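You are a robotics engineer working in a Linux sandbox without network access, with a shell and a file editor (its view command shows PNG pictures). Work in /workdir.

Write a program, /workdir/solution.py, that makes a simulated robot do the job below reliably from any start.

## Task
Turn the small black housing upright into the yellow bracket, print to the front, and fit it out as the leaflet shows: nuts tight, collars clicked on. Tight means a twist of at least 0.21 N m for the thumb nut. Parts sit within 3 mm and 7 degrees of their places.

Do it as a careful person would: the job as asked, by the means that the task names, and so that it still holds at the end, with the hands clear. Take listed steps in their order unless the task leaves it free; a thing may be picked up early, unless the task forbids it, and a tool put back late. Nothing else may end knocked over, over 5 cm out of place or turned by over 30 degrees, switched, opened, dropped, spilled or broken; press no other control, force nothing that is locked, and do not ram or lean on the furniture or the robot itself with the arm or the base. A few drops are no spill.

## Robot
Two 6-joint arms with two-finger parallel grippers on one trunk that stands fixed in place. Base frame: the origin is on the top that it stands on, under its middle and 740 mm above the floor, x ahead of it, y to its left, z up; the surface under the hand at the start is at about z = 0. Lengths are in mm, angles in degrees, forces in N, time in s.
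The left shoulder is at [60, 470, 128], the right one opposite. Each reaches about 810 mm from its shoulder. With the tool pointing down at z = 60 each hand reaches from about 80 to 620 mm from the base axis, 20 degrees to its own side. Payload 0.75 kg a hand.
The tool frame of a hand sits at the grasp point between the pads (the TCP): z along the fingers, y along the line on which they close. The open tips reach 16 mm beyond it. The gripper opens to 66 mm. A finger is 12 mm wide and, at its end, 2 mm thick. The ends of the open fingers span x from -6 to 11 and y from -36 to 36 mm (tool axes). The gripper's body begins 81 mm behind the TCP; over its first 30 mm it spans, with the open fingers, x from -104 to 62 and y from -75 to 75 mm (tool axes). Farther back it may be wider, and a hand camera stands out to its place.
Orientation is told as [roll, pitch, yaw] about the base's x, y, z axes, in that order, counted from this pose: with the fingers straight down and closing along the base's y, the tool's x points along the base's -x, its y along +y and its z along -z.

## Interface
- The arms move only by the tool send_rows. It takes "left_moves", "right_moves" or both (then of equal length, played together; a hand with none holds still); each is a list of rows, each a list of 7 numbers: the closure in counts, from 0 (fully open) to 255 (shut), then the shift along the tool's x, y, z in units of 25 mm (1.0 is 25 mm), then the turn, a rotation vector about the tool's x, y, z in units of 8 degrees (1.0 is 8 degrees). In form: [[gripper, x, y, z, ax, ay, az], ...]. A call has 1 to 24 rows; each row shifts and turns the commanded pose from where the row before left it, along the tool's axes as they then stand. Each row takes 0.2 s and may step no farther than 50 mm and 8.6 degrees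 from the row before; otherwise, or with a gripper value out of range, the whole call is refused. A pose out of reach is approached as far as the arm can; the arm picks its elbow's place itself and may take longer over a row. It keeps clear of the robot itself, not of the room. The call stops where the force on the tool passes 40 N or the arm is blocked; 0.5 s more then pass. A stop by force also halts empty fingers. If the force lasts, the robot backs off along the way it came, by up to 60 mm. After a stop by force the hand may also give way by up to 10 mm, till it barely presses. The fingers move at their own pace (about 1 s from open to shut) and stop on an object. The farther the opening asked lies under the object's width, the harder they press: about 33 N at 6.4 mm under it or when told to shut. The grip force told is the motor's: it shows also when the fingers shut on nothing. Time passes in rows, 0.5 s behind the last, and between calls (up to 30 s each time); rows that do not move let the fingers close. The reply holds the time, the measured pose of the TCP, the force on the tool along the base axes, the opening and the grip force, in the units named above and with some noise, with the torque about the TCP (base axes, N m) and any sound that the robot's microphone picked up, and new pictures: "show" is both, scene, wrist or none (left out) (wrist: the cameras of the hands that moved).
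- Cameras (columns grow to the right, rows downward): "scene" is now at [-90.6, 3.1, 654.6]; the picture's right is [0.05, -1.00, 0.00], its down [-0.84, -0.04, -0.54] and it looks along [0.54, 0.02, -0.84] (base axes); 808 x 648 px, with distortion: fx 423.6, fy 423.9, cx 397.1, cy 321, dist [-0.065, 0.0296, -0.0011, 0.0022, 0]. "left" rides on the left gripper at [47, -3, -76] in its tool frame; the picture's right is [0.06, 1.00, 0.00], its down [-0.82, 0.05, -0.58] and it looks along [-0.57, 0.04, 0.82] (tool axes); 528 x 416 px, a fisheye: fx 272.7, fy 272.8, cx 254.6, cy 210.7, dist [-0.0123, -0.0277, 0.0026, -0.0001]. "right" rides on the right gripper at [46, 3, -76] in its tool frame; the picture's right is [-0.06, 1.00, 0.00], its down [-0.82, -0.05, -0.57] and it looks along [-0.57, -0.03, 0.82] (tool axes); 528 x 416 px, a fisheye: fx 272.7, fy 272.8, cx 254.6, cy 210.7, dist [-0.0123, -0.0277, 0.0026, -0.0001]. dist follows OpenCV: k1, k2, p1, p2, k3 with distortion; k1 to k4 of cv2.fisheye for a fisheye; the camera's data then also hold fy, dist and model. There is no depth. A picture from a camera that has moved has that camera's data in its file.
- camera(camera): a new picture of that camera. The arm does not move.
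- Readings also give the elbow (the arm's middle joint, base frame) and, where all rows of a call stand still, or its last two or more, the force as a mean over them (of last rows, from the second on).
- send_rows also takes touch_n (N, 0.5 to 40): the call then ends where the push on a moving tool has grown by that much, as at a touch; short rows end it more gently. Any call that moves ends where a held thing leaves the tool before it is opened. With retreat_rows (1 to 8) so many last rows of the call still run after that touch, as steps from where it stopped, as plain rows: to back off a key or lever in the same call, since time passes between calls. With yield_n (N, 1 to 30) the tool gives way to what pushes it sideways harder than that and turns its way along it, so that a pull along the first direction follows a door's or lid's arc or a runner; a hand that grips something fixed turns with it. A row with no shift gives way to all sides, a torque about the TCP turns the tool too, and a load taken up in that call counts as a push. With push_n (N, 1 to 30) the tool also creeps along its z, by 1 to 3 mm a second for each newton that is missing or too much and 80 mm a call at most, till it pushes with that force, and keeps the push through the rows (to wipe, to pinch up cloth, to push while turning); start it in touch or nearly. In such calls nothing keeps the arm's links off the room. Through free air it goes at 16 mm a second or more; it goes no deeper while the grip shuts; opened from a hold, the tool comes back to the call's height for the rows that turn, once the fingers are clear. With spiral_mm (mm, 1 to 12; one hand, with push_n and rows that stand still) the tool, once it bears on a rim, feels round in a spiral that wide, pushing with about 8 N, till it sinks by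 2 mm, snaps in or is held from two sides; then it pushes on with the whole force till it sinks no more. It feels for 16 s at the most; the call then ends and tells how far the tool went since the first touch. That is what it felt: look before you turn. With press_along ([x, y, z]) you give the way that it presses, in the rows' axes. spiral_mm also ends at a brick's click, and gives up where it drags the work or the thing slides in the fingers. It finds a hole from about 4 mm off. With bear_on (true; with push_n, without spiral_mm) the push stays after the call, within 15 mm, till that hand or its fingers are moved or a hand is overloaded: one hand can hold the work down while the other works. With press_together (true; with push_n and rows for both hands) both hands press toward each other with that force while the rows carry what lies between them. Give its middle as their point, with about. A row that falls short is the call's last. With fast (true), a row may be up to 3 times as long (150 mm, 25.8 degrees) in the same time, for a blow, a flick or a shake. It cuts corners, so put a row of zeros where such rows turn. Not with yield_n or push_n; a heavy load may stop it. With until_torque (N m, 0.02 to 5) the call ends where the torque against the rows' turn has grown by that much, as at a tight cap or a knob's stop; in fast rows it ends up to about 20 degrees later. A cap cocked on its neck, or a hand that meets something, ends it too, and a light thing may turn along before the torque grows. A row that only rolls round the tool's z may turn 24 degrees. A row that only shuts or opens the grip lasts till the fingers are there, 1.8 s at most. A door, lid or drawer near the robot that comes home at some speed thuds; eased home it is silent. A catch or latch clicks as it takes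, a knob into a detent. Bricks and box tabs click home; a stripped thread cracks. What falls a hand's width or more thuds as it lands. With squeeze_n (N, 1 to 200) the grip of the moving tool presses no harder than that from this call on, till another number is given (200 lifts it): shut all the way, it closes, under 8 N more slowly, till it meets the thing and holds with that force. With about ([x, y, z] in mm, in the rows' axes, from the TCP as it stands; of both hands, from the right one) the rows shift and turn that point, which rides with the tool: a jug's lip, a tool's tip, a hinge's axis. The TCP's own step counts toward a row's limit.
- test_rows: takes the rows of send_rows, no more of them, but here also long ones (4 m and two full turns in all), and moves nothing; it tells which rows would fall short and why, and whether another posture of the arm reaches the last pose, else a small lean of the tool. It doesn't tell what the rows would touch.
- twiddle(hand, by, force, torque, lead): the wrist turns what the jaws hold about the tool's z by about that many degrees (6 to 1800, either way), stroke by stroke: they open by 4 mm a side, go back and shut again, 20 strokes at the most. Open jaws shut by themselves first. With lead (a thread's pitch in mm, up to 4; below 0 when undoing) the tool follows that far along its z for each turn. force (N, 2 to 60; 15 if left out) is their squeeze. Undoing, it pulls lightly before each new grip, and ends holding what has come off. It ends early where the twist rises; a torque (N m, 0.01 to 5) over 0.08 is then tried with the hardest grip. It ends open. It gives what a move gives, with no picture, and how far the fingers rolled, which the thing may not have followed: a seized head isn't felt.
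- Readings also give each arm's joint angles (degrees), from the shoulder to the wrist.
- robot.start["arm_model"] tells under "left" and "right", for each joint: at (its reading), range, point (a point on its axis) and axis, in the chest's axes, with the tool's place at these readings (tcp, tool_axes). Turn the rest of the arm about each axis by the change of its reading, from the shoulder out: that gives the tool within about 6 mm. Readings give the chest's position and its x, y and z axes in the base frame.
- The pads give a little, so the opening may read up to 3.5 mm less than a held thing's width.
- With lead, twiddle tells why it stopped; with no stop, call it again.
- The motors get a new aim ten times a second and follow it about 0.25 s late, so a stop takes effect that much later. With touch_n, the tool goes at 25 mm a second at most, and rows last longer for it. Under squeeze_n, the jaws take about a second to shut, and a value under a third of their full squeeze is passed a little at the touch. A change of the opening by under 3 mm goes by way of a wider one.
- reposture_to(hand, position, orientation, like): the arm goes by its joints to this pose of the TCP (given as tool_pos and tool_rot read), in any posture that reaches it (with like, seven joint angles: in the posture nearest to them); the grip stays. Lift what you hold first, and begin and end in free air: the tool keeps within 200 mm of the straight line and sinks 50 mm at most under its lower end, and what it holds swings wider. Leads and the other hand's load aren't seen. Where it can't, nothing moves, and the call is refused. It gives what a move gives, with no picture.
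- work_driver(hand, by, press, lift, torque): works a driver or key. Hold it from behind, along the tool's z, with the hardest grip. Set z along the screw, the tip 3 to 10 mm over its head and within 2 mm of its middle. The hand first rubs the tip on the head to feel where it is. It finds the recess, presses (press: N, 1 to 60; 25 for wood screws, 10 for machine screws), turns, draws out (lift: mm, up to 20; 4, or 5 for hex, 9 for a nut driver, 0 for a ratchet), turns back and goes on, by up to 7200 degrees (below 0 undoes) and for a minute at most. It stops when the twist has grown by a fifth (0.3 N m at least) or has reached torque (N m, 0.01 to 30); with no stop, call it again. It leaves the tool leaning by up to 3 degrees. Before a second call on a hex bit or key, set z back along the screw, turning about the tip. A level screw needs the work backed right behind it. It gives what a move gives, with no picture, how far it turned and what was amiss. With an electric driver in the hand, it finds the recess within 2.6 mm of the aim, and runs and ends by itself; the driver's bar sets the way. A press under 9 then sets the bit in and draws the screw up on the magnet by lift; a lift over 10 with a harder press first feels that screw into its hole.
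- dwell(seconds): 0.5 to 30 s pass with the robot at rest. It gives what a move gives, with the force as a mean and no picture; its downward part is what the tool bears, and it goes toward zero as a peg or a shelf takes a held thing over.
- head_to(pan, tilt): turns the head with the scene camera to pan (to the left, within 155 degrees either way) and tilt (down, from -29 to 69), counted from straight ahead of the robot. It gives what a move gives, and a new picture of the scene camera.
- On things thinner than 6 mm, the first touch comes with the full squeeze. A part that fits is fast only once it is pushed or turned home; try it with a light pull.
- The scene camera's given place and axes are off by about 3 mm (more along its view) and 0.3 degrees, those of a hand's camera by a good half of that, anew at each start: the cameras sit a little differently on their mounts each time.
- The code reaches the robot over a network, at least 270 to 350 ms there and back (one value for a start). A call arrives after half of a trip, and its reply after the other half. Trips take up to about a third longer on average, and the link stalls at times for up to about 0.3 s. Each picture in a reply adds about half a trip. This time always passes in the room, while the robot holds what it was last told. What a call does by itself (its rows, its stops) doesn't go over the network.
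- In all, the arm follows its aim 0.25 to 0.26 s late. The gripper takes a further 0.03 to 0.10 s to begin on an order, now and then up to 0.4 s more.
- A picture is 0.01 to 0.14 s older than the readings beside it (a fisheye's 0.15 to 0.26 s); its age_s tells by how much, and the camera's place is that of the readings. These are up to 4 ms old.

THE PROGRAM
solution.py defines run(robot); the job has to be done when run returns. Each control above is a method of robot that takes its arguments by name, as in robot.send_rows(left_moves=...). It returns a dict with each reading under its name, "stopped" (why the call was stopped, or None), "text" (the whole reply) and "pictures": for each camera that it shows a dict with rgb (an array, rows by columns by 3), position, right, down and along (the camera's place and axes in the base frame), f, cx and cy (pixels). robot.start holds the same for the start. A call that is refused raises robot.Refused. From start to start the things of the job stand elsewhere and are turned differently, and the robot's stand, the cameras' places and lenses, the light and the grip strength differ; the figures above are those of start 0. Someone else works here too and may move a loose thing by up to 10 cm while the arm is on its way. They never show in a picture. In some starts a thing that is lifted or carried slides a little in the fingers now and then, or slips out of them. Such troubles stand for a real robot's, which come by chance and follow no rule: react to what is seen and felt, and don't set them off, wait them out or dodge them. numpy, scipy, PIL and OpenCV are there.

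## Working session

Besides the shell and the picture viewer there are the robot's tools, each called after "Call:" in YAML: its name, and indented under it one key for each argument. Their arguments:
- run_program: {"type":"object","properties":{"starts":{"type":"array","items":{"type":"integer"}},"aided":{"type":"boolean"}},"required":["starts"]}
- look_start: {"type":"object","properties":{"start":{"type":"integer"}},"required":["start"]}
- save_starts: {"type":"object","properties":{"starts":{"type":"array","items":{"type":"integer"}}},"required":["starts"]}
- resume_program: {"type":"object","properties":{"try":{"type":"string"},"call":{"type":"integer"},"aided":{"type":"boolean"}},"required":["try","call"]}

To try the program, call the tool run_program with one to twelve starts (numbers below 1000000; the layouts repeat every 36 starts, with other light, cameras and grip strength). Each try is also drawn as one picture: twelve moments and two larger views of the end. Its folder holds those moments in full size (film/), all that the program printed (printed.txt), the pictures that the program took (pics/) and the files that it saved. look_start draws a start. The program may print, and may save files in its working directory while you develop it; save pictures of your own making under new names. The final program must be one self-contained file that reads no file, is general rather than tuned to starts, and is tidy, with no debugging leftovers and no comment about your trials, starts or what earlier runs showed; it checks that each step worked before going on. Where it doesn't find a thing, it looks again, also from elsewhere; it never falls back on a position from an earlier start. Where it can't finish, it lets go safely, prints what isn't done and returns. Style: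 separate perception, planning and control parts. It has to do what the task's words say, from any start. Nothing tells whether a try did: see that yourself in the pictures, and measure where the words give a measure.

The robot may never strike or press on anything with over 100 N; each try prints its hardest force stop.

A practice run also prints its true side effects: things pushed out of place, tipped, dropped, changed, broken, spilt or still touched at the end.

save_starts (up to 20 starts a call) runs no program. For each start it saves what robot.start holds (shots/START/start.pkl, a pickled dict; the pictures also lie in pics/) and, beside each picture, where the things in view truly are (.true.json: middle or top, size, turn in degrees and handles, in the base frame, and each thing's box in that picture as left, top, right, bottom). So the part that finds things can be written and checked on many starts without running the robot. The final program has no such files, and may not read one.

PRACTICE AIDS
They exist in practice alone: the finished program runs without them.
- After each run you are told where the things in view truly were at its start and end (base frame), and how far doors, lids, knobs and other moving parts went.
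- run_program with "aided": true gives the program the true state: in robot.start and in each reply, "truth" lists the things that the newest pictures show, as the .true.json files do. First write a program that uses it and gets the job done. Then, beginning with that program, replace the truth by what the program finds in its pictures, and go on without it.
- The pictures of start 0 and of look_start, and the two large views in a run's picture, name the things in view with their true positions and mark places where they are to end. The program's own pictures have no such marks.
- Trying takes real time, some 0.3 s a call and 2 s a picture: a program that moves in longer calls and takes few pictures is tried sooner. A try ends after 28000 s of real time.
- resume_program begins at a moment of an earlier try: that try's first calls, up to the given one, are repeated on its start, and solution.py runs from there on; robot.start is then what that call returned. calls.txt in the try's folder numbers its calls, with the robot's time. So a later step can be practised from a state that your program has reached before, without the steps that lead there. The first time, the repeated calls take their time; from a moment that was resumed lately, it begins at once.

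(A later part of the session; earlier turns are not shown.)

```bash
cd /workdir/dev; cat src/40_plan.py src/45_choose.py
```

```text
# ======================================================================================
# Planning: reach, clearance and routes
# ======================================================================================

DOWN = np.diag([-1.0, 1.0, -1.0])


def tool_rotation(yaw, pitch=0.0, roll=0.0):
    """A negative pitch leans the wrist toward the camera's side."""
    return Rotation.from_euler('xyz', [roll, pitch, yaw], degrees=True).as_matrix() @ DOWN


def tool_angles(tool):
    """Yaw, pitch and roll of a tool pose."""
    return Rotation.from_matrix(tool[:3, :3] @ DOWN).as_euler('xyz', degrees=True)[::-1]


@dataclass
class Posture:
    joints: np.ndarray
    points: np.ndarray  # a point on each joint's axis
    axes: np.ndarray
    slack: float        # distance from the nearest limit of reach, in mm or degrees
    tool: np.ndarray

    def bent(self, angles):
        """The tool's pose after each joint has turned on by its angle."""
        tool = self.tool
        for point, axis, angle in zip(self.points[::-1], self.axes[::-1], angles[::-1]):
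            tool = nudge(np.r_[0, 0, 0, angle * axis], point) @ tool
        return tool


class Linkage:
    """Kinematics of one arm: a turntable, a shoulder, an elbow and a three-axis wrist."""

    def __init__(self, model, chest):
        points = np.array(model['point']) + chest
        self.shoulder = points[1]
        self.upper = np.linalg.norm(points[3] - points[1])
        self.fore = np.linalg.norm(points[5] - points[3])
        self.hand = np.linalg.norm(np.array(model['tcp']) + chest - points[5])
        self.crank = angle_between(points[3] - points[1], UP) - model['at'][1]
        self.limits = np.array(model['range'], float)[[0, 1, 3, 4, 5, 6]]
        self.limits[4, 0] = 8.0

    def posture(self, tool):
        wrist = tool[:3, 3] - self.hand * tool[:3, 2]
        span = wrist - self.shoulder
        length = np.linalg.norm(span)
        spare = self.upper + self.fore - 4 - length
        length = np.clip(length, 50, self.upper + self.fore - 0.1)
        at_shoulder = np.degrees(np.arccos((self.upper ** 2 + length ** 2 - self.fore ** 2) / (2 * self.upper * length)))
        at_elbow = np.degrees(np.arccos((self.upper ** 2 + self.fore ** 2 - length ** 2) / (2 * self.upper * self.fore)))
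        lean = angle_between(span, UP) - at_shoulder
        table = turn([0, 0, heading(span)])
        elbow = self.shoulder + table @ turn([0, lean, 0]) @ UP * self.upper
        forearm = table @ turn([0, lean + 90 - at_elbow, 0])
        z, y = forearm.T @ tool[:3, 2], forearm.T @ tool[:3, 1]
        roll, bend = np.degrees(np.arctan2(z[1], -z[2])), np.degrees(np.arccos(np.clip(z[0], -1, 1)))
        y = turn([0, -bend, 0]) @ turn([-roll, 0, 0]) @ y
        joints = np.array([heading(span), lean - self.crank, 180 - at_elbow + self.crank, roll, bend, heading(y[1:])])
        x, y, z = carry(tool, [-6, 0, -71]) - self.shoulder * [1, 1, 0]
        off_foot = np.linalg.norm([x, y, max(0, z - 62)]) - 170  # the robot keeps its gripper this far from the arm's foot
        slack = min(spare, off_foot, np.hypot(*span[:2]) / 2 - 45, *(joints - self.limits[:, 0]), *(self.limits[:, 1] - joints))
        axes = [UP, table[:, 1], table[:, 1], forearm[:, 0], forearm @ turn([roll, 0, 0])[:, 1], tool[:3, 2]]
        return Posture(joints, np.array([self.shoulder, self.shoulder, elbow, wrist, wrist, wrist]), np.array(axes), slack, tool)


def gripper_spheres(opening):
    """Rows of x, y, z and radius in the tool frame that cover the gripper."""
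    spheres = [(47, 0, -76, 14), (0, 0, -135, 38), (0, 0, -168, 38), (0, 0, -200, 38)]
    spheres += [(x, y, z, 12) for x in (-92, -66) for y in (-11, 11) for z in (-93, -115)]
    spheres += [(x * (1 - abs(y) / 150), y, -93, 12) for x in (-22, 22) for y in (-63, -42, -21, 0, 21, 42, 63)]
    for z, x0, x1, y0, y1 in ((15, -2, 8, 1, 2), (0, -8, 11, 2, 9), (-15, -14, 14, 3, 16), (-30, -19, 17, 4, 23),
                              (-45, -25, 20, 6, 30), (-65, -25, 25, 7, 36)):
        spheres += [(x, s * (opening / 2 + y), z, 0) for s in (-1, 1) for x in (x0, (x0 + x1) / 2, x1) for y in (y0, y1)]
    spheres = np.array(spheres, float)
    spheres[:, 3] += np.clip((FINGER_TIP - spheres[:, 2]) / 25, 0.1, 4)  # the farther from the tips, the less is known
    return spheres


class Surroundings:
    """What one arm has to keep clear of, with the gripper as it is and with what it holds."""

    def __init__(self, linkage, bodies, opening, load=None):
        self.linkage = linkage
        self.solids = [(solid, inverse(frame), carry(frame, solid.centre)) for shape, frame in bodies for solid in shape.solids
                       if np.ptp(solid.corners, axis=0).min() > 1]
        self.spheres = gripper_spheres(opening)
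        if load is not None:
            shape, frame = load
            points = carry(frame, shape.points[::max(1, len(shape.points) // 120)])
            self.spheres = np.vstack([self.spheres, np.c_[points, np.zeros(len(points))]])

    def clearance(self, tool, posture=None, enough=40.0, table=True):
        """Distance of the arm from everything, up to `enough`."""
        _, shoulder, elbow, wrist = (posture or self.linkage.posture(tool)).points[:4]
        share = np.linspace(0, 1, 9)[:, None]
        points = np.vstack([carry(tool, self.spheres[:, :3]), wrist + share * (elbow - wrist), elbow + share[:6] * (shoulder - elbow)])
        radii = np.r_[self.spheres[:, 3], np.full(15, 36.0)]
        heights = points[:, 2] - radii
        least = min(enough, heights.min() if table else heights[radii > 2].min())
        for solid, frame, centre in self.solids:
            near = np.linalg.norm(points - centre, axis=1) - radii < solid.radius + least
            if near.any():
                least = min(least, (solid.distance(carry(frame, points[near])) - radii[near]).min())
        return least

    def room(self, points):
        """Distance of each point from everything."""
        return np.min([solid.distance(carry(frame, points)) for solid, frame, _ in self.solids], 0)

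    def lowest(self, tool):
        return (carry(tool, self.spheres[:, :3])[:, 2] - self.spheres[:, 3]).min()

    def passable(self, path, margins):
        """Whether the arm can follow the poses, and keep the margin that goes with each."""
        postures = []
        for tool, margin in zip(path, margins):
            posture = self.linkage.posture(tool)
            if posture.slack < -1 and np.isfinite(margin) or postures and np.abs(posture.joints - postures[-1].joints).max() > 45:
                return False
            postures.append(posture)
        order = np.argsort(np.abs(np.arange(len(path)) - len(path) / 2))
        return all(self.clearance(path[i], postures[i], margins[i] + 1) >= margins[i] for i in order)


def leg(start, goal, way=0, step=35.0):
    """Poses along a straight line, without the first; `way` adds a full turn of yaw."""
    begin = tool_angles(start)
    change = wrapped(tool_angles(goal) - begin) + [360 * way, 0, 0]
    shift = goal[:3, 3] - start[:3, 3]
    count = int(max(1, np.ceil(np.linalg.norm(shift) / step), np.ceil(np.linalg.norm(change) / 7)))
    return [pose(start[:3, 3] + t * shift, tool_rotation(*(begin + t * change))) for t in np.arange(1, count + 1) / count]


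def plan_route(surroundings, start, goal):
    """The shortest clear route that rises, crosses (in a bow if need be) and sinks; None if there is none.

    It rather crosses above the height of the loose parts, for they may have been moved.
    """
    ends = [surroundings.clearance(start), surroundings.clearance(goal)]
    here, there = start[:3, 3], goal[:3, 3]
    inward = unit(surroundings.linkage.shoulder * [1, 1, 0] - (here + there) / 2 * [1, 1, 0])
    aside = np.cross(UP, unit((there - here) * [1, 1, 0]))
    long_way = -int(np.sign(wrapped(tool_angles(goal)[0] - tool_angles(start)[0])))
    heights = (0, 20, 45, 80, 120, 170, 230)
    low = [60 - surroundings.lowest(end) if np.linalg.norm((there - here)[:2]) > 40 else 0 for end in (start, goal)]
    options = [(rise + sink + 3 * max(0, low[0] - rise) + 3 * max(0, low[1] - sink) + 1.5 * np.linalg.norm(bow) + 200 * abs(way)
                + 0.2 * abs(here[2] + rise - there[2] - sink), rise, sink, bow, way)
               for rise, sink in itertools.product(heights, repeat=2)
               for bow in (np.zeros(3), 80 * inward, 90 * aside, -90 * aside, 180 * aside, -180 * aside)
               for way in (0, long_way)]
    options.sort(key=lambda option: option[0])
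    for margin in (20.0, 8.0):
        ups = {rise: leg(start, shifted(start, rise * UP)) if rise else [] for rise in heights}
        downs = {sink: leg(shifted(goal, sink * UP), goal, step=25.0) if sink else [] for sink in heights}
        ups = {rise: up for rise, up in ups.items() if surroundings.passable(up, [min(margin, ends[0] - 2)] * len(up))}
        downs = {sink: down for sink, down in downs.items() if surroundings.passable(down, [min(margin, ends[1] - 2)] * len(down))}
        for _, rise, sink, bow, way in options:
            if rise not in ups or sink not in downs:
                continue
            top = shifted(start, rise * UP)
            across = leg(top, shifted(goal, sink * UP), way, 20.0 if bow.any() else 35.0)
            across = [shifted(tool, bow * np.sin(np.pi * (n + 1) / len(across))) for n, tool in enumerate(across)]
            margins = [min(margin, *(clear - 2 + 0.25 * np.linalg.norm(tool[:3, 3] - end) for clear, end in zip(ends, (here, there))))
                       for tool in across]
            if surroundings.passable([top] + across, [-np.inf] + margins):
                return ups[rise] + across + downs[sink]
    return None


def pointing(target, yaw, pitch, point=TIP):
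    """The tool pose that brings a point of the tool frame to a target."""
    rotation = tool_rotation(yaw, pitch)
    return pose(np.asarray(target) - rotation @ point, rotation)


def leaning(tool, pivot, toward, angle):
    return nudge(np.r_[0, 0, 0, angle * np.cross(UP, toward)], pivot) @ tool


# Pitches of a grasp in the thing's frame, each with the effort that it costs.
ANY_PITCH = {0: 0, -12: 0.5, 12: 1, 22: 3, -22: 3.5, 32: 6, -32: 8, 42: 12, -42: 14, -50: 20}
FITTING_PITCH = {0: 0, 12: 0.5, -12: 1.5, 22: 3, 32: 6, -22: 9, -32: 24}  # the flatter the camera looks, the worse it aims
TURNING_PITCH = {-48: 0, 48: 2, -40: 2, 40: 4, -55: 4, 55: 4}
HEAD_DOWN_PITCH = {180 - pitch: effort for pitch, effort in TURNING_PITCH.items()}


def grasps(kind, frame, pitches):
    """The ways to grip a thing in a pose with the fingers level: their effort, their yaw and the tool's pose in its frame."""
    yaws = range(0, 360, 15) if Thing(kind, frame).spins_freely else (90, 270) if abs(frame[2, 1]) > 0.7 else (0, 180)
    for (pitch, effort), yaw in itertools.product(pitches.items(), yaws):
        grip, tip = np.array(kind.grip, float), TIP
        if kind.round and pitches in (TURNING_PITCH, HEAD_DOWN_PITCH):
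            grip[2], tip = max(grip[2], 9) if pitches is TURNING_PITCH else kind.height - 9, TIP - 4 * UP
        yield effort, yaw, pointing(grip, yaw, pitch, tip)


@dataclass
class Transfer:
    side: str
    grasp: np.ndarray  # the tool's pose in the thing's frame
    goal: np.ndarray   # the thing's pose at the end
    effort: float


def total_effort(plan):
    return sum(transfer.effort + 8 for transfer in plan)


class Chooser:
    """Picks the arm and the grasp that take a thing from one pose to another, shunning tool poses that have failed."""

    def __init__(self, linkages, bodies, kind, failed=()):
        self.kind, self.failed = kind, failed
        self.around = {(side, extra): Surroundings(linkage, bodies, min(FULL_OPENING, kind.width + extra))
                       for side, linkage in linkages.items() for extra in (8, 18)}
        self.known = {}

    def effort(self, side, tool, lift=None):
        """How awkward it is to come down to a tool pose, to pick up or, by `lift`, to put down; infinite if it cannot be done."""
        key = (side, lift, *np.round(tool[:3].ravel(), 1))
            self.known[key] = self._effort(self.around[side, 8 if lift else 18], tool, lift or 45)
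            for step in (difference(tool, failed) for hand, failed in self.failed if hand == side):
                self.known[key] += 30 * np.exp(-np.sum((step / [25, 25, 100, 20, 20, 35]) ** 2))

    @staticmethod
    def _effort(around, tool, lift):
        tools = [tool, shifted(tool, lift * UP)]
        postures = [around.linkage.posture(each) for each in tools]
        slack = min(posture.slack for posture in postures)
        if slack < 4 or tool[2, 2] > -0.55:
            return np.inf
        clear = min(around.clearance(each, posture, 14, table=False) for each, posture in zip(tools, postures))
        if clear < 0:
            return np.inf
        *_, roll, bend, twist = np.abs(postures[0].joints)
        return 30 / (clear + 1) + 0.4 * max(0, 25 - slack) + 0.03 * roll + 0.02 * twist + 0.4 * max(0, 35 - bend)

    def best(self, start, goal, pitches, lift):
        """The easiest transfer, or None."""
        spins = range(0, 360, 15) if Thing(self.kind, goal).spins_freely else (0,)
        best = Transfer('', pose(), goal, np.inf)
        for side, (base, yaw, grasp) in itertools.product(('left', 'right'), grasps(self.kind, start, pitches)):
            if base < best.effort and (effort := base + self.effort(side, start @ grasp)) < best.effort:
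                for end in (goal @ pose(rotation=turn((spin - yaw * self.kind.round) * UP)) for spin in spins):
                    if (total := effort + self.effort(side, end @ grasp, lift)) < best.effort:
                        best = Transfer(side, grasp, end, total)
        return best if best.side else None

    def easiest(self, frame, pitches, lift=None):
        """The least effort of getting at a thing in a pose, and the arm for it."""
        return min((base + self.effort(side, frame @ grasp, lift), side)
                   for side in ('left', 'right') for base, _, grasp in grasps(self.kind, frame, pitches))

    def spots(self, ends, sides):
        """Free places on the table, the handiest first for a way between two ends and for the arms that serve them."""
        grid = np.array([(x, y, 12.0) for x in range(30, 500, 20) for y in range(-400, 401, 20)])
        around = self.around[sides[0], 8]
        room, headroom = around.room(grid) - self.kind.radius, around.room(grid + 108 * UP)
        cost = 0.3 * np.maximum(0, 50 - room) + 0.15 * np.maximum(0, 120 - headroom)
        cost += 0.01 * sum(np.linalg.norm(grid - end[:3, 3], axis=1) for end in ends)
        for side, easy in zip(sides, (540, 480)):
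            reach = np.linalg.norm(grid[:, :2] - self.around[side, 8].linkage.shoulder[:2], axis=1)
            cost += 0.1 * np.maximum(0, reach - easy) + 0.1 * np.maximum(0, 270 - reach)
        cost[room < 18] = np.inf
        for _ in range(12):
            if np.isfinite(cost.min()):
                best = grid[np.argmin(cost)]
                cost[np.linalg.norm(grid - best, axis=1) < 45] = np.inf
                yield best

    def stops(self, spot, rest):
        """The poses in which the thing can rest on a spot."""
        thing = Thing(self.kind, self.kind.resting(rest, spot))
        return [thing.pose] if thing.spins_freely else [thing.turned(yaw).pose for yaw in range(0, 360, 30)]

    def plan(self, start, goal, pitches, lift, may_go_straight=True):
        """The first transfers toward the goal: one if that does, else two with a stop on the table. Empty if there are none.

        A thing that lies is stood up at the stop; one that stands on its head is laid on its side first.
        """
        upright, head_down = start[2, 2] > 0.9, start[2, 2] < -0.9
        direct = self.best(start, goal, pitches, lift) if upright and may_go_straight else None
        if direct and direct.effort < 28:
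            return [direct]
        plans = [[direct]] if direct else []
        first_pitches = ANY_PITCH if upright else HEAD_DOWN_PITCH if head_down else TURNING_PITCH
        efforts, sides = zip(self.easiest(start, first_pitches), self.easiest(goal, pitches, lift))
        for spot in self.spots((start, goal), sides) if np.isfinite(efforts).all() else ():
            for stop in self.stops(spot, LYING if head_down else STANDING):
                second = self.best(stop, pose(spot * [1, 1, 0]), TURNING_PITCH, 30) if head_down else self.best(stop, goal, pitches, lift)
                if first := second and self.best(start, stop, first_pitches, 30):
                    plans.append([first, second])
            if len(plans) > 2:
                break
        return min(plans, key=total_effort, default=[])

    def ways_down(self, side, tool, in_hand):
        """Poses on the table in which a hand can leave what it holds."""
        for rest in self.kind.rests:
            for spot in self.spots([tool], (side, side)):
                thing = Thing(self.kind, self.kind.resting(rest, spot))
                effort, yaw = min((self.effort(side, thing.turned(yaw).pose @ inverse(in_hand), 30), yaw) for yaw in range(0, 360, 15))
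                if np.isfinite(effort):
                    yield thing.turned(yaw).pose


def plan_strokes(surroundings, grip, outward):
    """The tool pose from which the last joint can turn a nut farthest, and by how much.

    The hand leans `outward` where the housing leaves too little room.
    """
    options = []
    for lean in (0, 3, 5, 7):
        tools = [leaning(pointing(grip, yaw, 0, FINGER_TIP * UP), grip, outward, lean) for yaw in range(360, 0, -6)]
        postures = [surroundings.linkage.posture(tool) for tool in tools]
        free = [posture.slack > 3 and surroundings.clearance(tool, posture, 5) > 2 for tool, posture in zip(tools, postures)]
        for first in np.flatnonzero(free):
            count = 0
            while count < 28 and free[(first + count + 1) % 60]:
                count += 1
            middle = postures[first].joints[5] + 3 * count
            options.append((6 * count - 5 * lean - 0.01 * abs(middle), first, tools[first], 6.0 * count))
    return max(options, key=lambda option: option[:2])[2:] if options else (None, 0.0)
```

```bash
cd /workdir/dev; cat src/47_bench.py src/50_arm.py
```

```text
@dataclass(eq=False)
class Step:
    """One part to be fitted."""
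    name: str
    kind: Kind
    place: np.ndarray     # the pose in which the hand leaves it, in the frame of the bracket or the housing
    entry: float          # how far above that it first meets what it goes into or onto
    within: float         # how near it has to get before the hand may let go
    on_housing: bool = False
    snug: bool = False    # whether it has so little play that it has to be tipped in
    point: tuple = (0, 0, 0)  # the point of the part that has to be lined up best
    pitches: dict = field(default_factory=lambda: FITTING_PITCH)
    aside: tuple = (0, 0, 0)  # how far the part keeps to the side, in its own frame, until it is nearly down
    sinks: float = 0.0        # how far it goes on down after the hand has left it


def assembly_steps():
    """The leaflet's steps in their order."""
    sides = (('right', -1), ('left', 1))
    towers = (('short', SHORT_MOUTH), ('tall', TALL_MOUTH))
    steps = [Step('housing', HOUSING, pose(POCKET_FLOOR * UP), WALL_TOP - POCKET_FLOOR, 4, pitches={-10: 0, 0: 1, -20: 2, 10: 3, -30: 5})]
    steps += [Step(f'{name} toe clamp', CLAMP, pose([0, s * (STUD_Y - CLAMP_HOLE + 0.5), PEDESTAL_TOP], turn(90 * s * UP)),
                   STUD_TOP - PEDESTAL_TOP, 2, point=(CLAMP_HOLE, 0, 0), aside=(6, 0, 0)) for name, s in sides]
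    steps += [Step(f'{name} thumb nut', NUT, pose([0, s * STUD_Y, STUD_TOP - 9.5]), 9.5, 3, sinks=7.5) for name, s in sides]
    steps += [Step('spring', SPRING, pose(TALL_MOUTH - 32 * UP), 32, 12, on_housing=True, sinks=41.5),
              Step('slider', SLIDER, pose(TALL_MOUTH - 7.5 * UP), 7.5, 2, on_housing=True, snug=True, sinks=21.5)]
    steps += [Step(f'{name} spout', SPOUT, pose(mouth - 14 * UP), 14, 2, on_housing=True, snug=True) for name, mouth in towers]
    steps += [Step(f'{name} collar', COLLAR, pose(mouth - 12 * UP), 48, 8, on_housing=True) for name, mouth in towers]
    return steps


class Bench:
    """What is known of the things on the table, and what is still to be done with them."""

    def __init__(self, linkages):
        self.linkages = linkages
        self.robot = robot_shape([linkage.shoulder for linkage in linkages.values()])
        self.steps = assembly_steps()
        self.bracket = self.leaflet = None
        self.loose = []
        self.fitted = {}
        self.failed = []      # arms and tool poses that have led to trouble
        self.fallen = set()   # kinds of which a part has been lost, and may rest in any way

    @property
    def housing(self):
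        return self.fitted.get('housing')

    @property
    def to_do(self):
        return [step for step in self.steps if step.name not in self.fitted]

    def parts(self, kind):
        return [thing for thing in self.loose if thing.kind is kind]

    def lacks(self, kind):
        return len(self.parts(kind)) < sum(step.kind is kind for step in self.to_do)

    def clutter(self, *without):
        return [thing.body for thing in [*self.loose, *self.fitted.values()] if thing not in without]

    def bodies(self, *without):
        return [(self.robot, pose())] + [thing.body for thing in (self.bracket, self.leaflet) if thing] + self.clutter(*without)

    def goal(self, step):
        return (self.housing if step.on_housing else self.bracket).pose @ step.place

    def take_in(self, picture, own=()):
        """Finds the things in a picture; those that it cannot show stay where they were. Returns its top view."""
        view = TopView(picture, [(self.robot, pose()), *own, *(thing.body for thing in self.fitted.values())])
        if not self.bracket:
            self.bracket = find_bracket(view)
        if self.bracket:
            view.cover(self.bracket.body)
        if not own:
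            self.leaflet, = view.find([LEAFLET], [self.leaflet] if self.leaflet else []) or [self.leaflet]
        if self.leaflet:
            view.cover(self.leaflet.body)
        for colour in ('black', 'orange', 'yellow', 'green', 'grey'):
            known = [thing for thing in self.loose if thing.kind.colour == colour]
            hidden = [thing for thing in known if view.visible_share(thing) < 0.7]
            found = view.find([step.kind for step in self.to_do if step.kind.colour == colour], known)
            self.loose = [thing for thing in self.loose if thing not in known] + found
            for thing in hidden:
                if self.lacks(thing.kind) and all(np.linalg.norm(thing.middle - other.middle) > 20 for other in found):
                    self.loose.append(thing)
        return view

    def chooser(self, thing, more=()):
        return Chooser(self.linkages, self.bodies(thing) + list(more), thing.kind, self.failed)

    def plan(self, step):
        """The loose part that is easiest to bring to a step's place, and the transfers for it."""
        options = [(thing, self.chooser(thing).plan(thing.pose, self.goal(step), step.pitches, step.entry + 20)) for thing in self.parts(step.kind)]
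        return min((option for option in options if option[1]), default=(None, []), key=lambda option: total_effort(option[1]))

    def plan_clearing(self):
        """A part that the upright housing would put out of reach, and a transfer that takes it elsewhere first."""
        housing = [(HOUSING.shape, self.goal(self.steps[0]))]
        for thing in self.loose:
            chooser = self.chooser(thing, housing)
            if thing.kind is not HOUSING and thing.pose[2, 2] > 0.9 and chooser.easiest(thing.pose, ANY_PITCH)[0] > 40:
                side = self.chooser(thing).easiest(thing.pose, ANY_PITCH)[1]
                for spot in chooser.spots([thing.pose], (side, side)):
                    for stop in chooser.stops(spot, STANDING):
                        if chooser.easiest(stop, ANY_PITCH)[0] < 12 and (transfer := self.chooser(thing).best(thing.pose, stop, ANY_PITCH, 30)):
                            return thing, transfer
        return None, None

    def views_of(self, target):
        """Arms and tool poses from which a hand's camera sees a point, the steepest first."""
        bodies = self.bodies()
        around = {side: Surroundings(linkage, bodies, FULL_OPENING) for side, linkage in self.linkages.items()}
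        for pitch, yaw, side in itertools.product((15, -10, 35, -30), (0, 45, -45, 90, -90, 135, -135, 180), around):
            view = pointing(target, yaw, pitch, CAMERA + 190 * SIGHT)
            eye = carry(view, CAMERA)
            if (around[side].linkage.posture(view).slack > 8 and around[side].clearance(view) > 20
                    and around[side].room(np.linspace(eye, target, 16)[:-3]).min() > 5):
                yield side, view

    def hiding_places(self, view):
        """Points of the table that a top view does not show, each standing for those around it."""
        grid = np.array([(x, y, 10.0) for x in range(-120, 640, 20) for y in range(-540, 541, 20)])
        hidden = grid[~view.shows(grid) & (Surroundings(None, self.bodies(), 0).room(grid) > 12)]
        while len(hidden):
            near = np.linalg.norm(hidden[:, None] - hidden, axis=2) < 110
            best = np.argmax(np.minimum(near.sum(1), 12) - 0.02 * np.linalg.norm(hidden - self.bracket.pose[:3, 3], axis=1))
            yield hidden[best]
            hidden = hidden[~near[best]]


def parking_pose(linkage):
    """Out of the scene camera's and the other arm's way."""
    return pose(linkage.shoulder + [240, 0, 130], DOWN)


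def calibration_views(surroundings, bracket):
    """Tool poses from which the hand's camera sees the bracket in different ways."""
    shoulder = surroundings.linkage.shoulder
    side, ahead = np.sign(shoulder[1]), heading(bracket[:3, 3] - shoulder)
    for yaw, pitch, back, along in ((0, -20, 170, 30), (55, -15, 120, 60), (-40, -35, 110, 0), (0, 0, 100, 80),
                                    (-60, 0, 110, 90), (30, -30, 150, 30), (-20, -25, 130, 70), (20, -10, 140, 90)):
        view = pointing(carry(bracket, [0, along * side, 50]), ahead + yaw * side, pitch, TIP + [0, 0, back])
        if surroundings.linkage.posture(view).slack > 5 and surroundings.clearance(view) > 30:
            yield view


# ======================================================================================
# Control: one arm
# ======================================================================================

def joint_play(posture):
    """How far friction holds each joint back from its aim; the shoulder's grows with the reach."""
    return np.array([0.13, 0.3 + 0.0017 * np.hypot(*(posture.points[3] - posture.points[0])[:2]), 0.38, 0.18, 0.2, 0.18])


def closure_for(opening):
    return 255 * (1 - np.clip(opening / FULL_OPENING, 0, 1))


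class Trouble(Exception):
    """A step did not go as planned."""


class Link:
    """The robot's controls and its newest readings."""

    def __init__(self, robot):
        self.robot = robot
        self.readings = robot.start

    def call(self, control, **arguments):
        reply = getattr(self.robot, control)(**arguments)
        if 'left_tool_pos' in reply:
            self.readings = reply
        return reply

    def picture(self, camera):
        return Picture(self.call('camera', camera=camera)['pictures'][camera])


class Arm:
    """Moves one hand. `aim` is what the motors are told, `reading` what they tell, `tool` where the hand truly is."""

    def __init__(self, link, side):
        start = link.readings
        self.link, self.side = link, side
        self.linkage = Linkage(start['arm_model'][side], np.array(start['chest position']))
        self.error = PoseError(self.linkage)
        self.aim = self.reading
        self.told_mount = inverse(self.reading) @ Picture(start['pictures'][side]).pose
        self.mount = self.told_mount
        self.mount_doubt = np.diag([2.5, 2.5, 2.5, 0.1, 0.1, 0.1]) ** 2
        self.closure = 0.0
        self.held = None
        self.in_hand = self.as_gripped = None
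        self.parked = False

    def read(self, name):
        return self.link.readings[f'{self.side}_{name}']

    @property
    def reading(self):
        return pose(self.read('tool_pos'), tool_rotation(*self.read('tool_rot')[::-1]))

    @property
    def tool(self):
        return self.error.true(self.reading)

    @property
    def opening(self):
        return self.read('width')

    @property
    def twist(self):
        """The torque with which the hand turns what it holds."""
        return float(-np.dot(self.read('torque'), self.reading[:3, 2]))

    def send(self, rows, **options):
        moves = [[float(value) for value in (self.closure, *row)] for row in rows]
        reply = self.link.call('send_rows', **{f'{self.side}_moves': moves}, **options)
        short = bool(reply['stopped']) or 'out of reach' in reply['text']
        if short:
            self.aim = self.reading
        return dict(reply, short=short)

    def play(self, aims, rest=0, **options):
        """Sends aims as rows. The reply's 'short' tells whether they ended early."""
        rows = []
        for aim in aims:
            step = difference(aim, self.aim)
            count = int(np.ceil(max(np.linalg.norm(step[:3]) / 48, np.linalg.norm(step[3:]) / 8.4, 0.1)))
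            for _ in range(count):
                local = step.reshape(2, 3) @ self.aim[:3, :3] / count
                rows.append([*local[0] / 25, *local[1] / 8])
                self.aim = displaced(self.aim, step / count)
        rows += [np.zeros(6)] * rest
        for first in range(0, len(rows), 24):
            reply = self.send(rows[first:first + 24], **options)
            if reply['short']:
                break
        return reply

    def lead(self, posture):
        """By how much each joint's aim is ahead of it."""
        play = joint_play(posture)
        return np.clip(wrapped(self.linkage.posture(self.aim).joints - posture.joints), -play, play)

    def follow(self, path, touching=False):
        """Moves along true poses, leading each joint by as much as its friction holds it back."""
        posture = self.linkage.posture(self.reading)
        lead, run, aims = self.lead(posture), np.zeros(6), []
        for tool in path:
            before, posture = posture, self.linkage.posture(self.error.reading(tool))
            play, step = joint_play(posture), posture.joints - before.joints
            lead, run = np.clip(lead + play * step / 0.06, -play, play), np.clip(run + step, -1.5, 1.5)
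            aims.append(posture.bent(lead))
        reply = self.play(aims, rest=1)
        if not (touching or reply['short']):
            # In free air a joint trails by its play at most; the rest is gravity's, and is left out of the aim.
            posture = self.linkage.posture(self.reading)
            self.aim = posture.bent(np.where(np.abs(run) == 1.5, lead, self.lead(posture)))
        return reply

    def relax(self):
        """Aims at where the hand is, so that it neither creeps nor presses."""
        return self.play([self.reading])

    def sparing_shoulder(self, goal, point):
        """The goal, leaned a little about a point where that saves the shoulder from turning back through its play."""
        now = self.linkage.posture(self.reading)
        way = np.sign(np.round(self.lead(now)[1]))
        for angle in sorted(np.arange(-3, 3.1, 0.25), key=abs):
            leaned = nudge(np.r_[0, 0, 0, angle * now.axes[1]], carry(goal, point)) @ goal
            if way * (self.linkage.posture(self.error.reading(leaned)).joints[1] - now.joints[1]) >= 0:
                return leaned
        return goal

    def lower(self, goal, heights, point=TIP, touching=False):
        """Comes down toward a goal in stages; each stage makes up for the miss of the one before."""
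        for height in heights:
            self.follow(leg(self.tool, self.sparing_shoulder(shifted(goal, height * UP), point), step=16), touching)
            log('   lower', height, -self.miss(shifted(goal, height * UP), point), turn_vector(goal[:3, :3].T @ self.tool[:3, :3]))

    def rise(self, height):
        return self.follow(leg(self.tool, shifted(self.tool, height * UP), step=12))

    def check_load(self):
        if self.held and self.opening < self.held.kind.width - 6:
            name, self.held = self.held.kind.name, None
            raise Trouble(f'the {name} has slipped out')

    def miss(self, goal, point):
        """What a point of the tool frame still has to go to its place at the goal."""
        return carry(goal, point) - carry(self.tool, point)

    def bear(self, aims=(), rest=0, force=2.5):
        """Follows aims, or rests, while it sinks slowly until it bears on something. Returns how far it sank."""
        before = self.reading[2, 3]
        reply = self.play(aims, rest, push_n=force, press_along=[float(value) for value in -self.tool[2, :3]])
        sunk = before - self.reading[2, 3]
        if not reply['short']:
            self.aim = shifted(self.aim, -sunk * UP)
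        self.check_load()
        return sunk

    def sink(self, depth):
        """Sinks by a depth, or as far as it can."""
        while depth > 0:
            rows = int(np.clip(1.6 * depth, 6, 24))
            sunk = self.bear(rest=rows)
            if sunk < 0.25 * rows:
                return
            depth -= sunk

    def feel_in(self, goal, point, within, twist=0.0):
        """Lowers a part to a goal step by step; where it is held up, it hops and tries a little aside.

        The arm is soft, so a step that is held up presses only lightly. Tells whether the part has got there.
        """
        aim = goal
        for hop in range(14):
            height, drop = -self.miss(goal, point)[2], 4.0
            while True:
                wanted = max(height - drop, -2.0)
                self.lower(aim, [wanted], point, touching=True)
                self.check_load()
                before, height = height, -self.miss(goal, point)[2]
                log('feel', hop, -self.miss(goal, point), 'F', self.read('force'))
                if height < 0.5 or before - height < 0.35 * (before - wanted):
                    break
                drop = min(drop + 1.5, 8.0)
            if height <= within:
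                break
            angle = 2.4 * hop
            aside = 0.6 * np.sqrt(hop) * np.array([np.cos(angle), np.sin(angle), 0])
            aim = nudge(np.r_[aside, 0, 0, twist * np.sin(1.7 * hop)], carry(goal, point)) @ goal
            self.follow(leg(self.tool, shifted(aim, (height + 4) * UP)))
        self.relax()
        return height <= within

    def tip_in(self, mouth, point, lean=8.0):
        """Gets a close-fitting part into a bore: tipped, its low edge dips in and leads it as it slides across.

        `mouth` is the tool pose at which the part's end, `point`, stands upright in the mouth of the bore.
        """
        pivot, ahead = carry(mouth, point), unit(mouth[:3, 0] * [1, 1, 0])
        ahead = max((ahead, -ahead), key=lambda way: min(15, self.linkage.posture(leaning(mouth, pivot, way, lean)).slack))
        aside = np.cross(UP, ahead)
        for offset in (0.0, 1.8, -1.8):
            self.lower(shifted(leaning(mouth, pivot, ahead, lean), offset * aside - 3 * ahead), (10, 4), point)
            self.sink(6)
            for _ in range(3):
                log('tip', offset, -self.miss(mouth, point) @ np.c_[ahead, aside, UP], 'F', self.read('force'))
                if self.miss(mouth, point)[2] > 5.5:
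                    break
                self.bear([shifted(self.aim, 0.55 * k * ahead + 1.8 * np.sin(k * np.pi / 2) * aside) for k in range(1, 9)])
            log('tipped', offset, -self.miss(mouth, point) @ np.c_[ahead, aside, UP], 'F', self.read('force'))
            self.relax()
            if self.miss(mouth, point)[2] > 3:
                self.bear([leaning(self.aim, carry(self.aim, point), ahead, -lean * share) for share in np.linspace(0.2, 1, 5)])
                self.relax()
                return True
            self.rise(12)
        return False

    def roll(self, opening, angle, **options):
        """Sets the fingers, then turns the last joint alone."""
        self.closure = closure_for(opening)
        count = int(np.ceil(abs(angle) / 24))
        self.aim = self.aim @ pose(rotation=turn(angle * UP))
        return self.send([np.zeros(6)] + [np.r_[0, 0, 0, 0, 0, angle / count / 8]] * count, **options)

    def set_fingers(self, opening, **options):
        self.closure = closure_for(opening)
        return self.play([], rest=1, **options)

    def look(self):
        """A picture of the hand's camera, placed where the camera is believed to be."""
        picture = self.link.picture(self.side)
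        picture.reading = picture.pose @ inverse(self.told_mount)
        self.place_camera(picture)
        return picture

    def place_camera(self, picture):
        picture.tool = self.error.true(picture.reading)
        picture.pose = picture.tool @ self.mount

    def own_bodies(self, picture):
        """The fingers and what they hold."""
        bodies = [(finger_shape(self.opening), picture.tool)]
        return bodies + ([(self.held.kind.shape, picture.tool @ self.in_hand)] if self.held else [])

    def calibrate_mount(self, picture):
        """Finds the camera's place on the gripper from where it sees the open fingers."""
        picture.pose = self.mount
        fit = fit_fingers(picture, self.opening, self.mount_doubt)
        if fit.score > 0.6:
            self.mount = inverse(fit.motion) @ self.mount
            self.mount_doubt = np.linalg.inv(np.linalg.inv(self.mount_doubt) + fit.information)
        self.place_camera(picture)
        return fit

    def localise(self, picture, fixed, others):
        """Learns where the hand is from the fixed bodies in its picture."""
        doubt = self.error.doubt(picture.reading)
        blur = np.sqrt(np.trace(doubt[:3, :3])) * 1.5 + np.sqrt(np.trace(doubt[3:, 3:])) * 5
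        fit = fit_edges(picture, fixed, others + self.own_bodies(picture), picture.tool[:3, 3], 4 * doubt + np.diag([1, 1, 1, 0.1, 0.1, 0.1]),
                        search=int(np.clip(2 * blur, 8, 44)), reaches=(10, 6, 4, 2.5) if blur > 8 else (5, 3, 2))
        if fit.score > 0.5 and fit.count > 40:
            self.error.learn(picture.reading, fit.information, -fit.evidence, [0.15, 0.15, 0.15, 0.05, 0.05, 0.05])
            self.place_camera(picture)
        return fit
```

```bash
cd /workdir/dev; cat src/60_job.py exp/h.py exp/x12.py
```

```text
# ======================================================================================
# Control: the job
# ======================================================================================

class Job:
    def __init__(self, robot):
        self.link = Link(robot)
        self.arms = {side: Arm(self.link, side) for side in ('left', 'right')}
        self.bench = Bench(robot_shape([arm.linkage.shoulder for arm in self.arms.values()]))

    # ---- moving about

    def go(self, arm, goal):
        """Takes a clear route to a tool pose."""
        load = (arm.held.kind.shape, arm.in_hand) if arm.held else None
        opening = max(arm.opening, FULL_OPENING * (1 - arm.closure / 255))
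        path = plan_route(Surroundings(arm.linkage, self.bench.bodies(arm.held), opening, load), arm.tool, goal)
        if path is None:
            raise Trouble('there is no clear route')
        arm.parked = False
        reply = arm.follow(path)
        arm.check_load()
        if reply['short']:
            raise Trouble('the arm was stopped on its way')

    def park(self, *arms):
        for arm in arms or self.arms.values():
            if not arm.parked:
                self.go(arm, parking_pose(arm.linkage))
                arm.parked = True

    def observe(self, arm):
        """A picture from a hand at rest, whose pose is corrected by the bracket in it."""
        arm.relax()
        picture = arm.look()
        fit = arm.localise(picture, self.bench.landmarks(), self.bench.clutter(arm.held))
        log('localise', round(fit.score, 2), fit.count, fit.step)
        return picture

    def calibrate(self, arm):
        """Learns the arm's errors from a few views of the bracket."""
        self.park(*(other for other in self.arms.values() if other is not arm))
        good = 0
        for goal in calibration_views(Surroundings(arm.linkage, self.bench.bodies(), FULL_OPENING), self.bench.bracket):
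            self.go(arm, goal)
            arm.relax()
            picture = arm.look()
            arm.calibrate_mount(picture)
            fit = arm.localise(picture, self.bench.landmarks(), self.bench.clutter())
            log('calibrate', arm.side, arm.mount[:3, 3], round(fit.score, 2), fit.count, fit.step)
            keep(picture, 'cal', B=self.bench.bracket)
            good += fit.score > 0.7
            if good == 4:
                return
        if good < 2:
            raise Trouble(f'the {arm.side} hand does not find the bracket')

    # ---- picking up and putting down

    def measure(self, arm, thing):
        """Where the hand sees a thing on the table."""
        picture = self.observe(arm)
        fit = fit_resting(picture, thing, self.bench.bodies(thing) + arm.own_bodies(picture))
        log('measure', thing.kind.name, round(fit.score, 2), fit.count, fit.step)
        keep(picture, 'measure', B=self.bench.bracket, thing=fit.motion @ thing.pose, kind=thing.kind.name, w=arm.opening)
        if fit.score < 0.35:
            raise Trouble(f'the {thing.kind.name} is not where it was')
        return fit.motion @ thing.pose

    def measure_load(self, arm, picture):
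        """Corrects the pose of the held thing in the hand."""
        in_hand, score = fit_held(picture, arm.held.kind, arm.as_gripped, [(finger_shape(arm.opening), picture.tool)] + self.bench.bodies(arm.held))
        log('load', round(score, 2), carry(in_hand, arm.held.kind.grip) - carry(arm.as_gripped, arm.held.kind.grip), turn_vector(in_hand[:3, :3] @ arm.as_gripped[:3, :3].T))
        if score > 0.35:
            arm.in_hand = in_hand
        keep(picture, 'load', B=self.bench.bracket, thing=picture.tool @ arm.in_hand, kind=arm.held.kind.name, w=arm.opening, H=self.bench.housing and self.bench.housing.pose)

    def hold_at(self, arm, frame):
        """Brings the held thing to a pose, also if it has slid in the fingers on the way. Returns a picture from there."""
        for _ in range(3):
            self.go(arm, frame @ inverse(arm.in_hand))
            picture, before = self.observe(arm), arm.in_hand
            self.measure_load(arm, picture)
            if np.linalg.norm(difference(arm.in_hand, before) * [1, 1, 1, 2, 2, 2]) < 8:
                return picture
            arm.as_gripped = arm.in_hand
        raise Trouble(f'the {arm.held.kind.name} does not stay put in the fingers')

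    def pick(self, arm, thing, grasp):
        kind = thing.kind
        arm.closure = closure_for(kind.width + 20)
        self.go(arm, shifted(thing.pose @ grasp, 42 * UP))
        seen = self.measure(arm, thing)
        goal = seen @ grasp
        arm.lower(goal, (12, 4, 0))
        miss = arm.miss(goal, TIP)
        log('at grasp', miss)
        if np.linalg.norm(miss) > 4:
            raise Trouble(f'the fingers did not get round the {kind.name}')
        arm.relax()
        arm.set_fingers(0)
        log('closed', arm.opening, difference(goal, arm.tool))
        if abs(arm.opening - kind.width) > 5:
            raise Trouble(f'the fingers missed the {kind.name}')
        arm.held, arm.in_hand = thing, inverse(arm.tool) @ seen
        arm.in_hand[1, 3] -= carry(arm.in_hand, kind.grip)[1]
        arm.as_gripped = arm.in_hand
        arm.rise(30)
        arm.check_load()

    def let_go(self, arm, rise):
        """Opens a little and draws the fingers off the held thing."""
        thing, arm.held = arm.held, None
        arm.relax()
        arm.set_fingers(thing.kind.width + 10)
        arm.rise(rise)

    def set_down(self, arm, goal):
        """Stands the held thing on the table."""
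        thing = arm.held
        self.hold_at(arm, shifted(goal, 26 * UP))
        tool = goal @ inverse(arm.in_hand)
        arm.lower(tool, (14, 6), arm.in_hand[:3, 3])
        arm.sink(20)
        log('down', difference(arm.tool @ arm.in_hand, goal), arm.read('force'))
        thing.pose = shifted(goal, difference(arm.tool @ arm.in_hand, goal)[:3] * [1, 1, 0])
        self.let_go(arm, thing.kind.height - thing.kind.grip[2] + 18)

    def bring(self, step):
        """Gets a part for a step into a hand, by way of a stop on the table if need be. Returns the arm and the goal."""
        for _ in range(4):
            thing, plan = self.bench.plan(step, {side: arm.linkage for side, arm in self.arms.items()})
            if not plan:
                raise Trouble(f'no {step.kind.name} can be reached')
            log('PLAN', step.name, thing.pose[:3, 3], [(t.side, tool_angles(t.grasp), t.goal[:3, 3], round(t.effort)) for t in plan])
            arm = self.arms[plan[0].side]
            self.park(*(other for other in self.arms.values() if other is not arm))
            self.pick(arm, thing, plan[0].grasp)
            if len(plan) == 1:
                return arm, plan[0].goal
            self.set_down(arm, plan[0].goal)
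        raise Trouble(f'the {step.kind.name} does not get to its place')

    # ---- fitting

    def align(self, arm, step, goal):
        """Holds the part just over its place, lined up by the camera. Returns the pose for the part."""
        picture = self.hold_at(arm, goal @ pose(step.aside + (step.entry + 24) * UP))
        for heights in ((step.entry + 18, step.entry + 12), ()):
            if not heights:
                picture = self.observe(arm)
                self.measure_load(arm, picture)
            seen = goal
            if step.on_housing:
                fit = fit_tower(picture, self.bench.housing, step.place[1, 3], arm.own_bodies(picture) + self.bench.bodies(self.bench.housing, arm.held))
                log('tower', round(fit.score, 2), fit.count, fit.step)
                seen = fit.motion @ goal if fit.score > 0.4 else goal
            arm.lower(seen @ pose(np.multiply(step.aside, 0.5)) @ inverse(arm.in_hand), heights, carry(arm.in_hand, step.point))
        return seen

    def insert(self, arm, step, goal):
        """Feels the held part into its place."""
        tool, point = goal @ inverse(arm.in_hand), carry(arm.in_hand, step.point)
        if not step.snug:
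            arm.lower(tool, (step.entry + 7, step.entry + 3), point)
        elif arm.tip_in(shifted(tool, step.entry * UP), point):
            tool = shifted(tool, -arm.miss(tool, point) * [1, 1, 0])
        else:
            return False
        return arm.feel_in(tool, point, step.within, twist=1.2 * (not step.kind.round))

    def screw_down(self, arm, nut):
        """Runs a nut down its stud in strokes of the last joint, and tightens it."""
        grip = nut.pose[:3, 3] * [1, 1, 0] + (PEDESTAL_TOP + CLAMP.height + 8) * UP
        outward = unit((grip - self.bench.bracket[:3, 3]) * [1, 1, 0])
        start, stroke = plan_strokes(Surroundings(arm.linkage, self.bench.bodies(nut), NUT.width + 10), grip, outward)
        log('strokes', stroke, start is not None and tool_angles(start))
        if stroke < 20:
            raise Trouble('there is no room to turn the nut')
        arm.closure = closure_for(NUT.width + 12)
        middle = start @ pose(rotation=turn(stroke / 2 * UP))
        self.go(arm, shifted(middle, 30 * UP))
        arm.lower(middle, (12, 5, 0))
        arm.relax()
        log('round the nut', -arm.miss(middle, FINGER_TIP * UP))
        rolled = lambda: turn_vector(start[:3, :3].T @ arm.tool[:3, :3])[2]
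        total = 0.0
        while total < 4000:
            arm.roll(NUT.width + 10, -rolled(), squeeze_n=12)
            reply = arm.roll(0, stroke, until_torque=0.15)
            total += rolled()
            log('stroke', round(total), round(rolled()), -arm.miss(middle, FINGER_TIP * UP), arm.opening, round(arm.twist, 2), arm.read('force'), reply['t'])
            if reply['short']:
                break
        arm.roll(NUT.width + 10, -rolled())
        arm.set_fingers(0, squeeze_n=200)
        for k in range(40):
            arm.play([arm.aim @ pose(rotation=turn(3 * UP))], rest=2)
            log('tighten', round(rolled(), 1), round(arm.twist, 3), arm.read('grip_force'))
            if arm.twist > 0.9:
                break
        arm.relax()
        arm.set_fingers(NUT.width + 10)
        arm.roll(NUT.width + 10, stroke / 2 - rolled())
        arm.rise(35)


# ---------------- development harness ----------------
import pickle, time, os, traceback
np.set_printoptions(suppress=True, precision=1, linewidth=200)
_LOG = open('log.txt', 'a', buffering=1)
def log(*a):
    print(f'[{Spy.n}]', *a, file=_LOG)
class Spy:
    n = 0
    calls = []
    pics = 0
    def __init__(self, robot):
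        self.robot = robot; self.start = robot.start; self.Refused = robot.Refused; self.truth = robot.start.get('truth')
    def __getattr__(self, name):
        def call(**k):
            r = getattr(self.robot, name)(**k)
            Spy.n += 1
            if r.get('truth') is not None: self.truth = r['truth']
            extra = [l for l in r['text'].split('\n') if l.strip() and not l.startswith(('t:', 'left_', 'right_', 'chest', 'head pan', 'left joints allow', 'right joints allow'))]
            opts = {a: b for a, b in k.items() if not a.endswith('_moves')}
            if name != 'camera' and (extra or opts or r.get('stopped')): log('   ', name, opts, r.get('stopped') or '', *extra)
            Spy.calls.append((Spy.n, name, k, {a: b for a, b in r.items() if a != 'pictures'}))
            return r
        return call
def keep(picture, tag, **more):
    d = dict(rgb=picture.rgb, pose=picture.pose, focal=picture.focal, middle=picture.middle, k=picture.k, fisheye=picture.fisheye,
             tool=getattr(picture, 'tool', None), reading=getattr(picture, 'reading', None), **more)
    pickle.dump(d, open(f'k{Spy.n:04d}_{tag}.pkl', 'wb'))
AIMS = []
_play = Arm.play
def play(self, aims, rest=0, **o):
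    before = self.aim
    r = _play(self, aims, rest, **o)
    AIMS.append(dict(n=Spy.n, side=self.side, before=before, aim=self.aim, reading=self.reading, q=self.read('joint angles'), F=self.read('force'), T=self.read('torque'), rest=rest, short=r['short'], t=r['t'], o=o))
    return r
Arm.play = play
def finish():
    pickle.dump(dict(calls=Spy.calls, aims=AIMS), open('calls.pkl', 'wb'))
def truth_thing(t):
    kind = {'small black housing': HOUSING, 'green spring': SPRING, 'white slider': SLIDER, 'toe clamp': CLAMP, 'grey hose spout': SPOUT, 'thumb nut': NUT, 'orange collar': COLLAR}.get(t['name'])
    if kind is None: return None
    if kind is HOUSING and t['tilt'] > 45: return Thing(kind, pose(t['centre'], turn([0, 0, t['yaw'] + 90]) @ turn([0, 90, 0])) @ pose([0, 0, -87]))
    return Thing(kind, pose([*t['centre'][:2], t['foot_top_z'][0]], turn([0, 0, t['yaw']])))
def quick_bracket(p):
    t = p.tone
    m = ((t[..., 2] > 0.85) & (t[..., 1] < 0.55) & (t[..., 1] > 0.1)).astype('uint8')
    n, lab, st, cen = cv2.connectedComponentsWithStats(m)
    i = 1 + np.argmax(st[1:, 4])
    c = p.on_plane(cen[i], 28)
    F = pose([c[0], c[1], 0])
    for search in (14, 0):
        f = fit_edges(p, [(BRACKET, F)], [], F[:3, 3], [10, 10, .01, .01, .01, 3], search=search, reaches=(4, 3, 2, 1.5))
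        F = f.motion @ F
    log('bracket', F[:3, 3], round(heading(F[:3, 0]), 2), f.score)
    return F
def checkpoint(name, state):
    link = state.link; robot = link.robot; link.robot = None
    readings = link.readings; link.readings = {k: v for k, v in readings.items() if k != 'pictures'}
    import io
    class P(pickle.Pickler):
        def persistent_id(self, o):
            for k, v in globals().items():
                if o is v and isinstance(o, (Kind, Shape, type)) and k.isidentifier() and (not isinstance(o, type) or o.__module__ == Arm.__module__): return k
    with open(f'cp_{name}.pkl', 'wb') as f: P(f).dump((Spy.n, state))
    link.robot = robot; link.readings = readings
    log('CHECKPOINT', name)
def restore(path, robot):
    class U(pickle.Unpickler):
        def persistent_load(self, k): return globals()[k]
    Spy.n, state = U(open(path, 'rb')).load()
    state.link.robot = robot
    return state
def run(robot):
    try: experiment(Spy(robot))
    except Exception: log(traceback.format_exc()); print(traceback.format_exc()[-120:])
    finally: finish()

def truth_survey(job):
    p = job.link.picture('scene'); tr = job.link.robot.truth; keep(p, 'scene', truth=tr)
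    b = job.bench
    if b.bracket is None:
        b.bracket = quick_bracket(p)
        for t in tr:
            if t['name'] == 'leaflet': b.leaflet = pose([*t['centre'][:2], 0], turn([0, 0, t['yaw'] + 90])) @ pose([-96.5, 0, 0])
        b.loose = [t for t in map(truth_thing, tr) if t]
    log('TRUTH', [(t['name'][-6:], t['centre'], t['yaw'], t['tilt']) for t in tr if t['centre'][2] > 40 and t['name'] != 'leaflet' or t['tilt']])
def where(a, tool, tag):
    log(tag, 'off', difference(a.tool, tool), 'F', a.read('force'), 'T', a.read('torque'), 'w', a.opening, 't', a.link.readings['t'])
def done(job, step, thing, frame):
    job.bench.loose.remove(thing); thing.pose = frame; job.bench.fitted[step.name] = thing
def start_job(robot):
    job = Job(robot)
    for a in job.arms.values(): a.follow(leg(a.tool, parking_pose(a.linkage))); a.parked = True
    truth_survey(job)
    for s in ('right', 'left'): job.calibrate(job.arms[s])
    return job
def whole(job, steps):
    for step in steps:
        tag = step.name.replace(' ', '_')
        try: arm, goal = job.bring(step)
        except Trouble as e:
            log('TROUBLE', e)
            if 'not where' not in str(e): raise
            job.park(); truth_survey(job)
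            job.bench.loose = [t for t in map(truth_thing, job.link.robot.truth) if t and t.pose[2, 3] < 25 and np.linalg.norm(t.pose[:2, 3] - job.bench.bracket[:2, 3]) > 20]
            arm, goal = job.bring(step)
        thing = arm.held
        seen = job.align(arm, step, goal)
        checkpoint(tag + '_over', job)
        ok = job.insert(arm, step, seen); log('INSERTED', step.name, ok)
        if not ok:
            arm.rise(step.entry + 15); seen = job.align(arm, step, goal)
            ok = job.insert(arm, step, seen); log('INSERTED again', step.name, ok)
        if step.kind is COLLAR and ok:
            arm.sink(6)
            for n in range(16):
                r = arm.play([shifted(arm.aim, -3 * UP)], rest=2); log('collar', n, -arm.miss(seen @ inverse(arm.in_hand), arm.in_hand[:3, 3]), arm.read('force'), r.get('sound'))
                if r['short'] or 'click' in r['text'] or arm.read('force')[2] > 30: break
            arm.relax()
        job.measure_load(arm, job.observe(arm))
        if not ok: return
        done(job, step, thing, goal)
        job.let_go(arm, thing.kind.height - thing.kind.grip[2] + 25)
        keep(job.observe(arm), 'after', B=job.bench.bracket, H=job.bench.housing.pose, w=arm.opening, thing=thing.pose, kind=thing.kind.name)
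        if step.kind is NUT:
            checkpoint(tag + '_on', job)
            job.screw_down(arm, thing)
            thing.pose = shifted(thing.pose, -7.5 * UP)
            keep(job.observe(arm), 'after', B=job.bench.bracket, H=job.bench.housing.pose, w=arm.opening, thing=thing.pose, kind=thing.kind.name)
        if step.kind in (SPRING, SLIDER): del job.bench.fitted[step.name]
        job.park(); truth_survey(job)
        checkpoint(tag, job)
def experiment(robot):
    job = start_job(robot)
    h = [t['centre'][:2] for t in robot.truth if 'housing' in t['name']][0]
    S = assembly_steps()
    whole(job, S[:5] if h in [[219.0, 319.0], [133.0, 251.0], [188.0, 259.0]] else S[:1] + S[5:])
```

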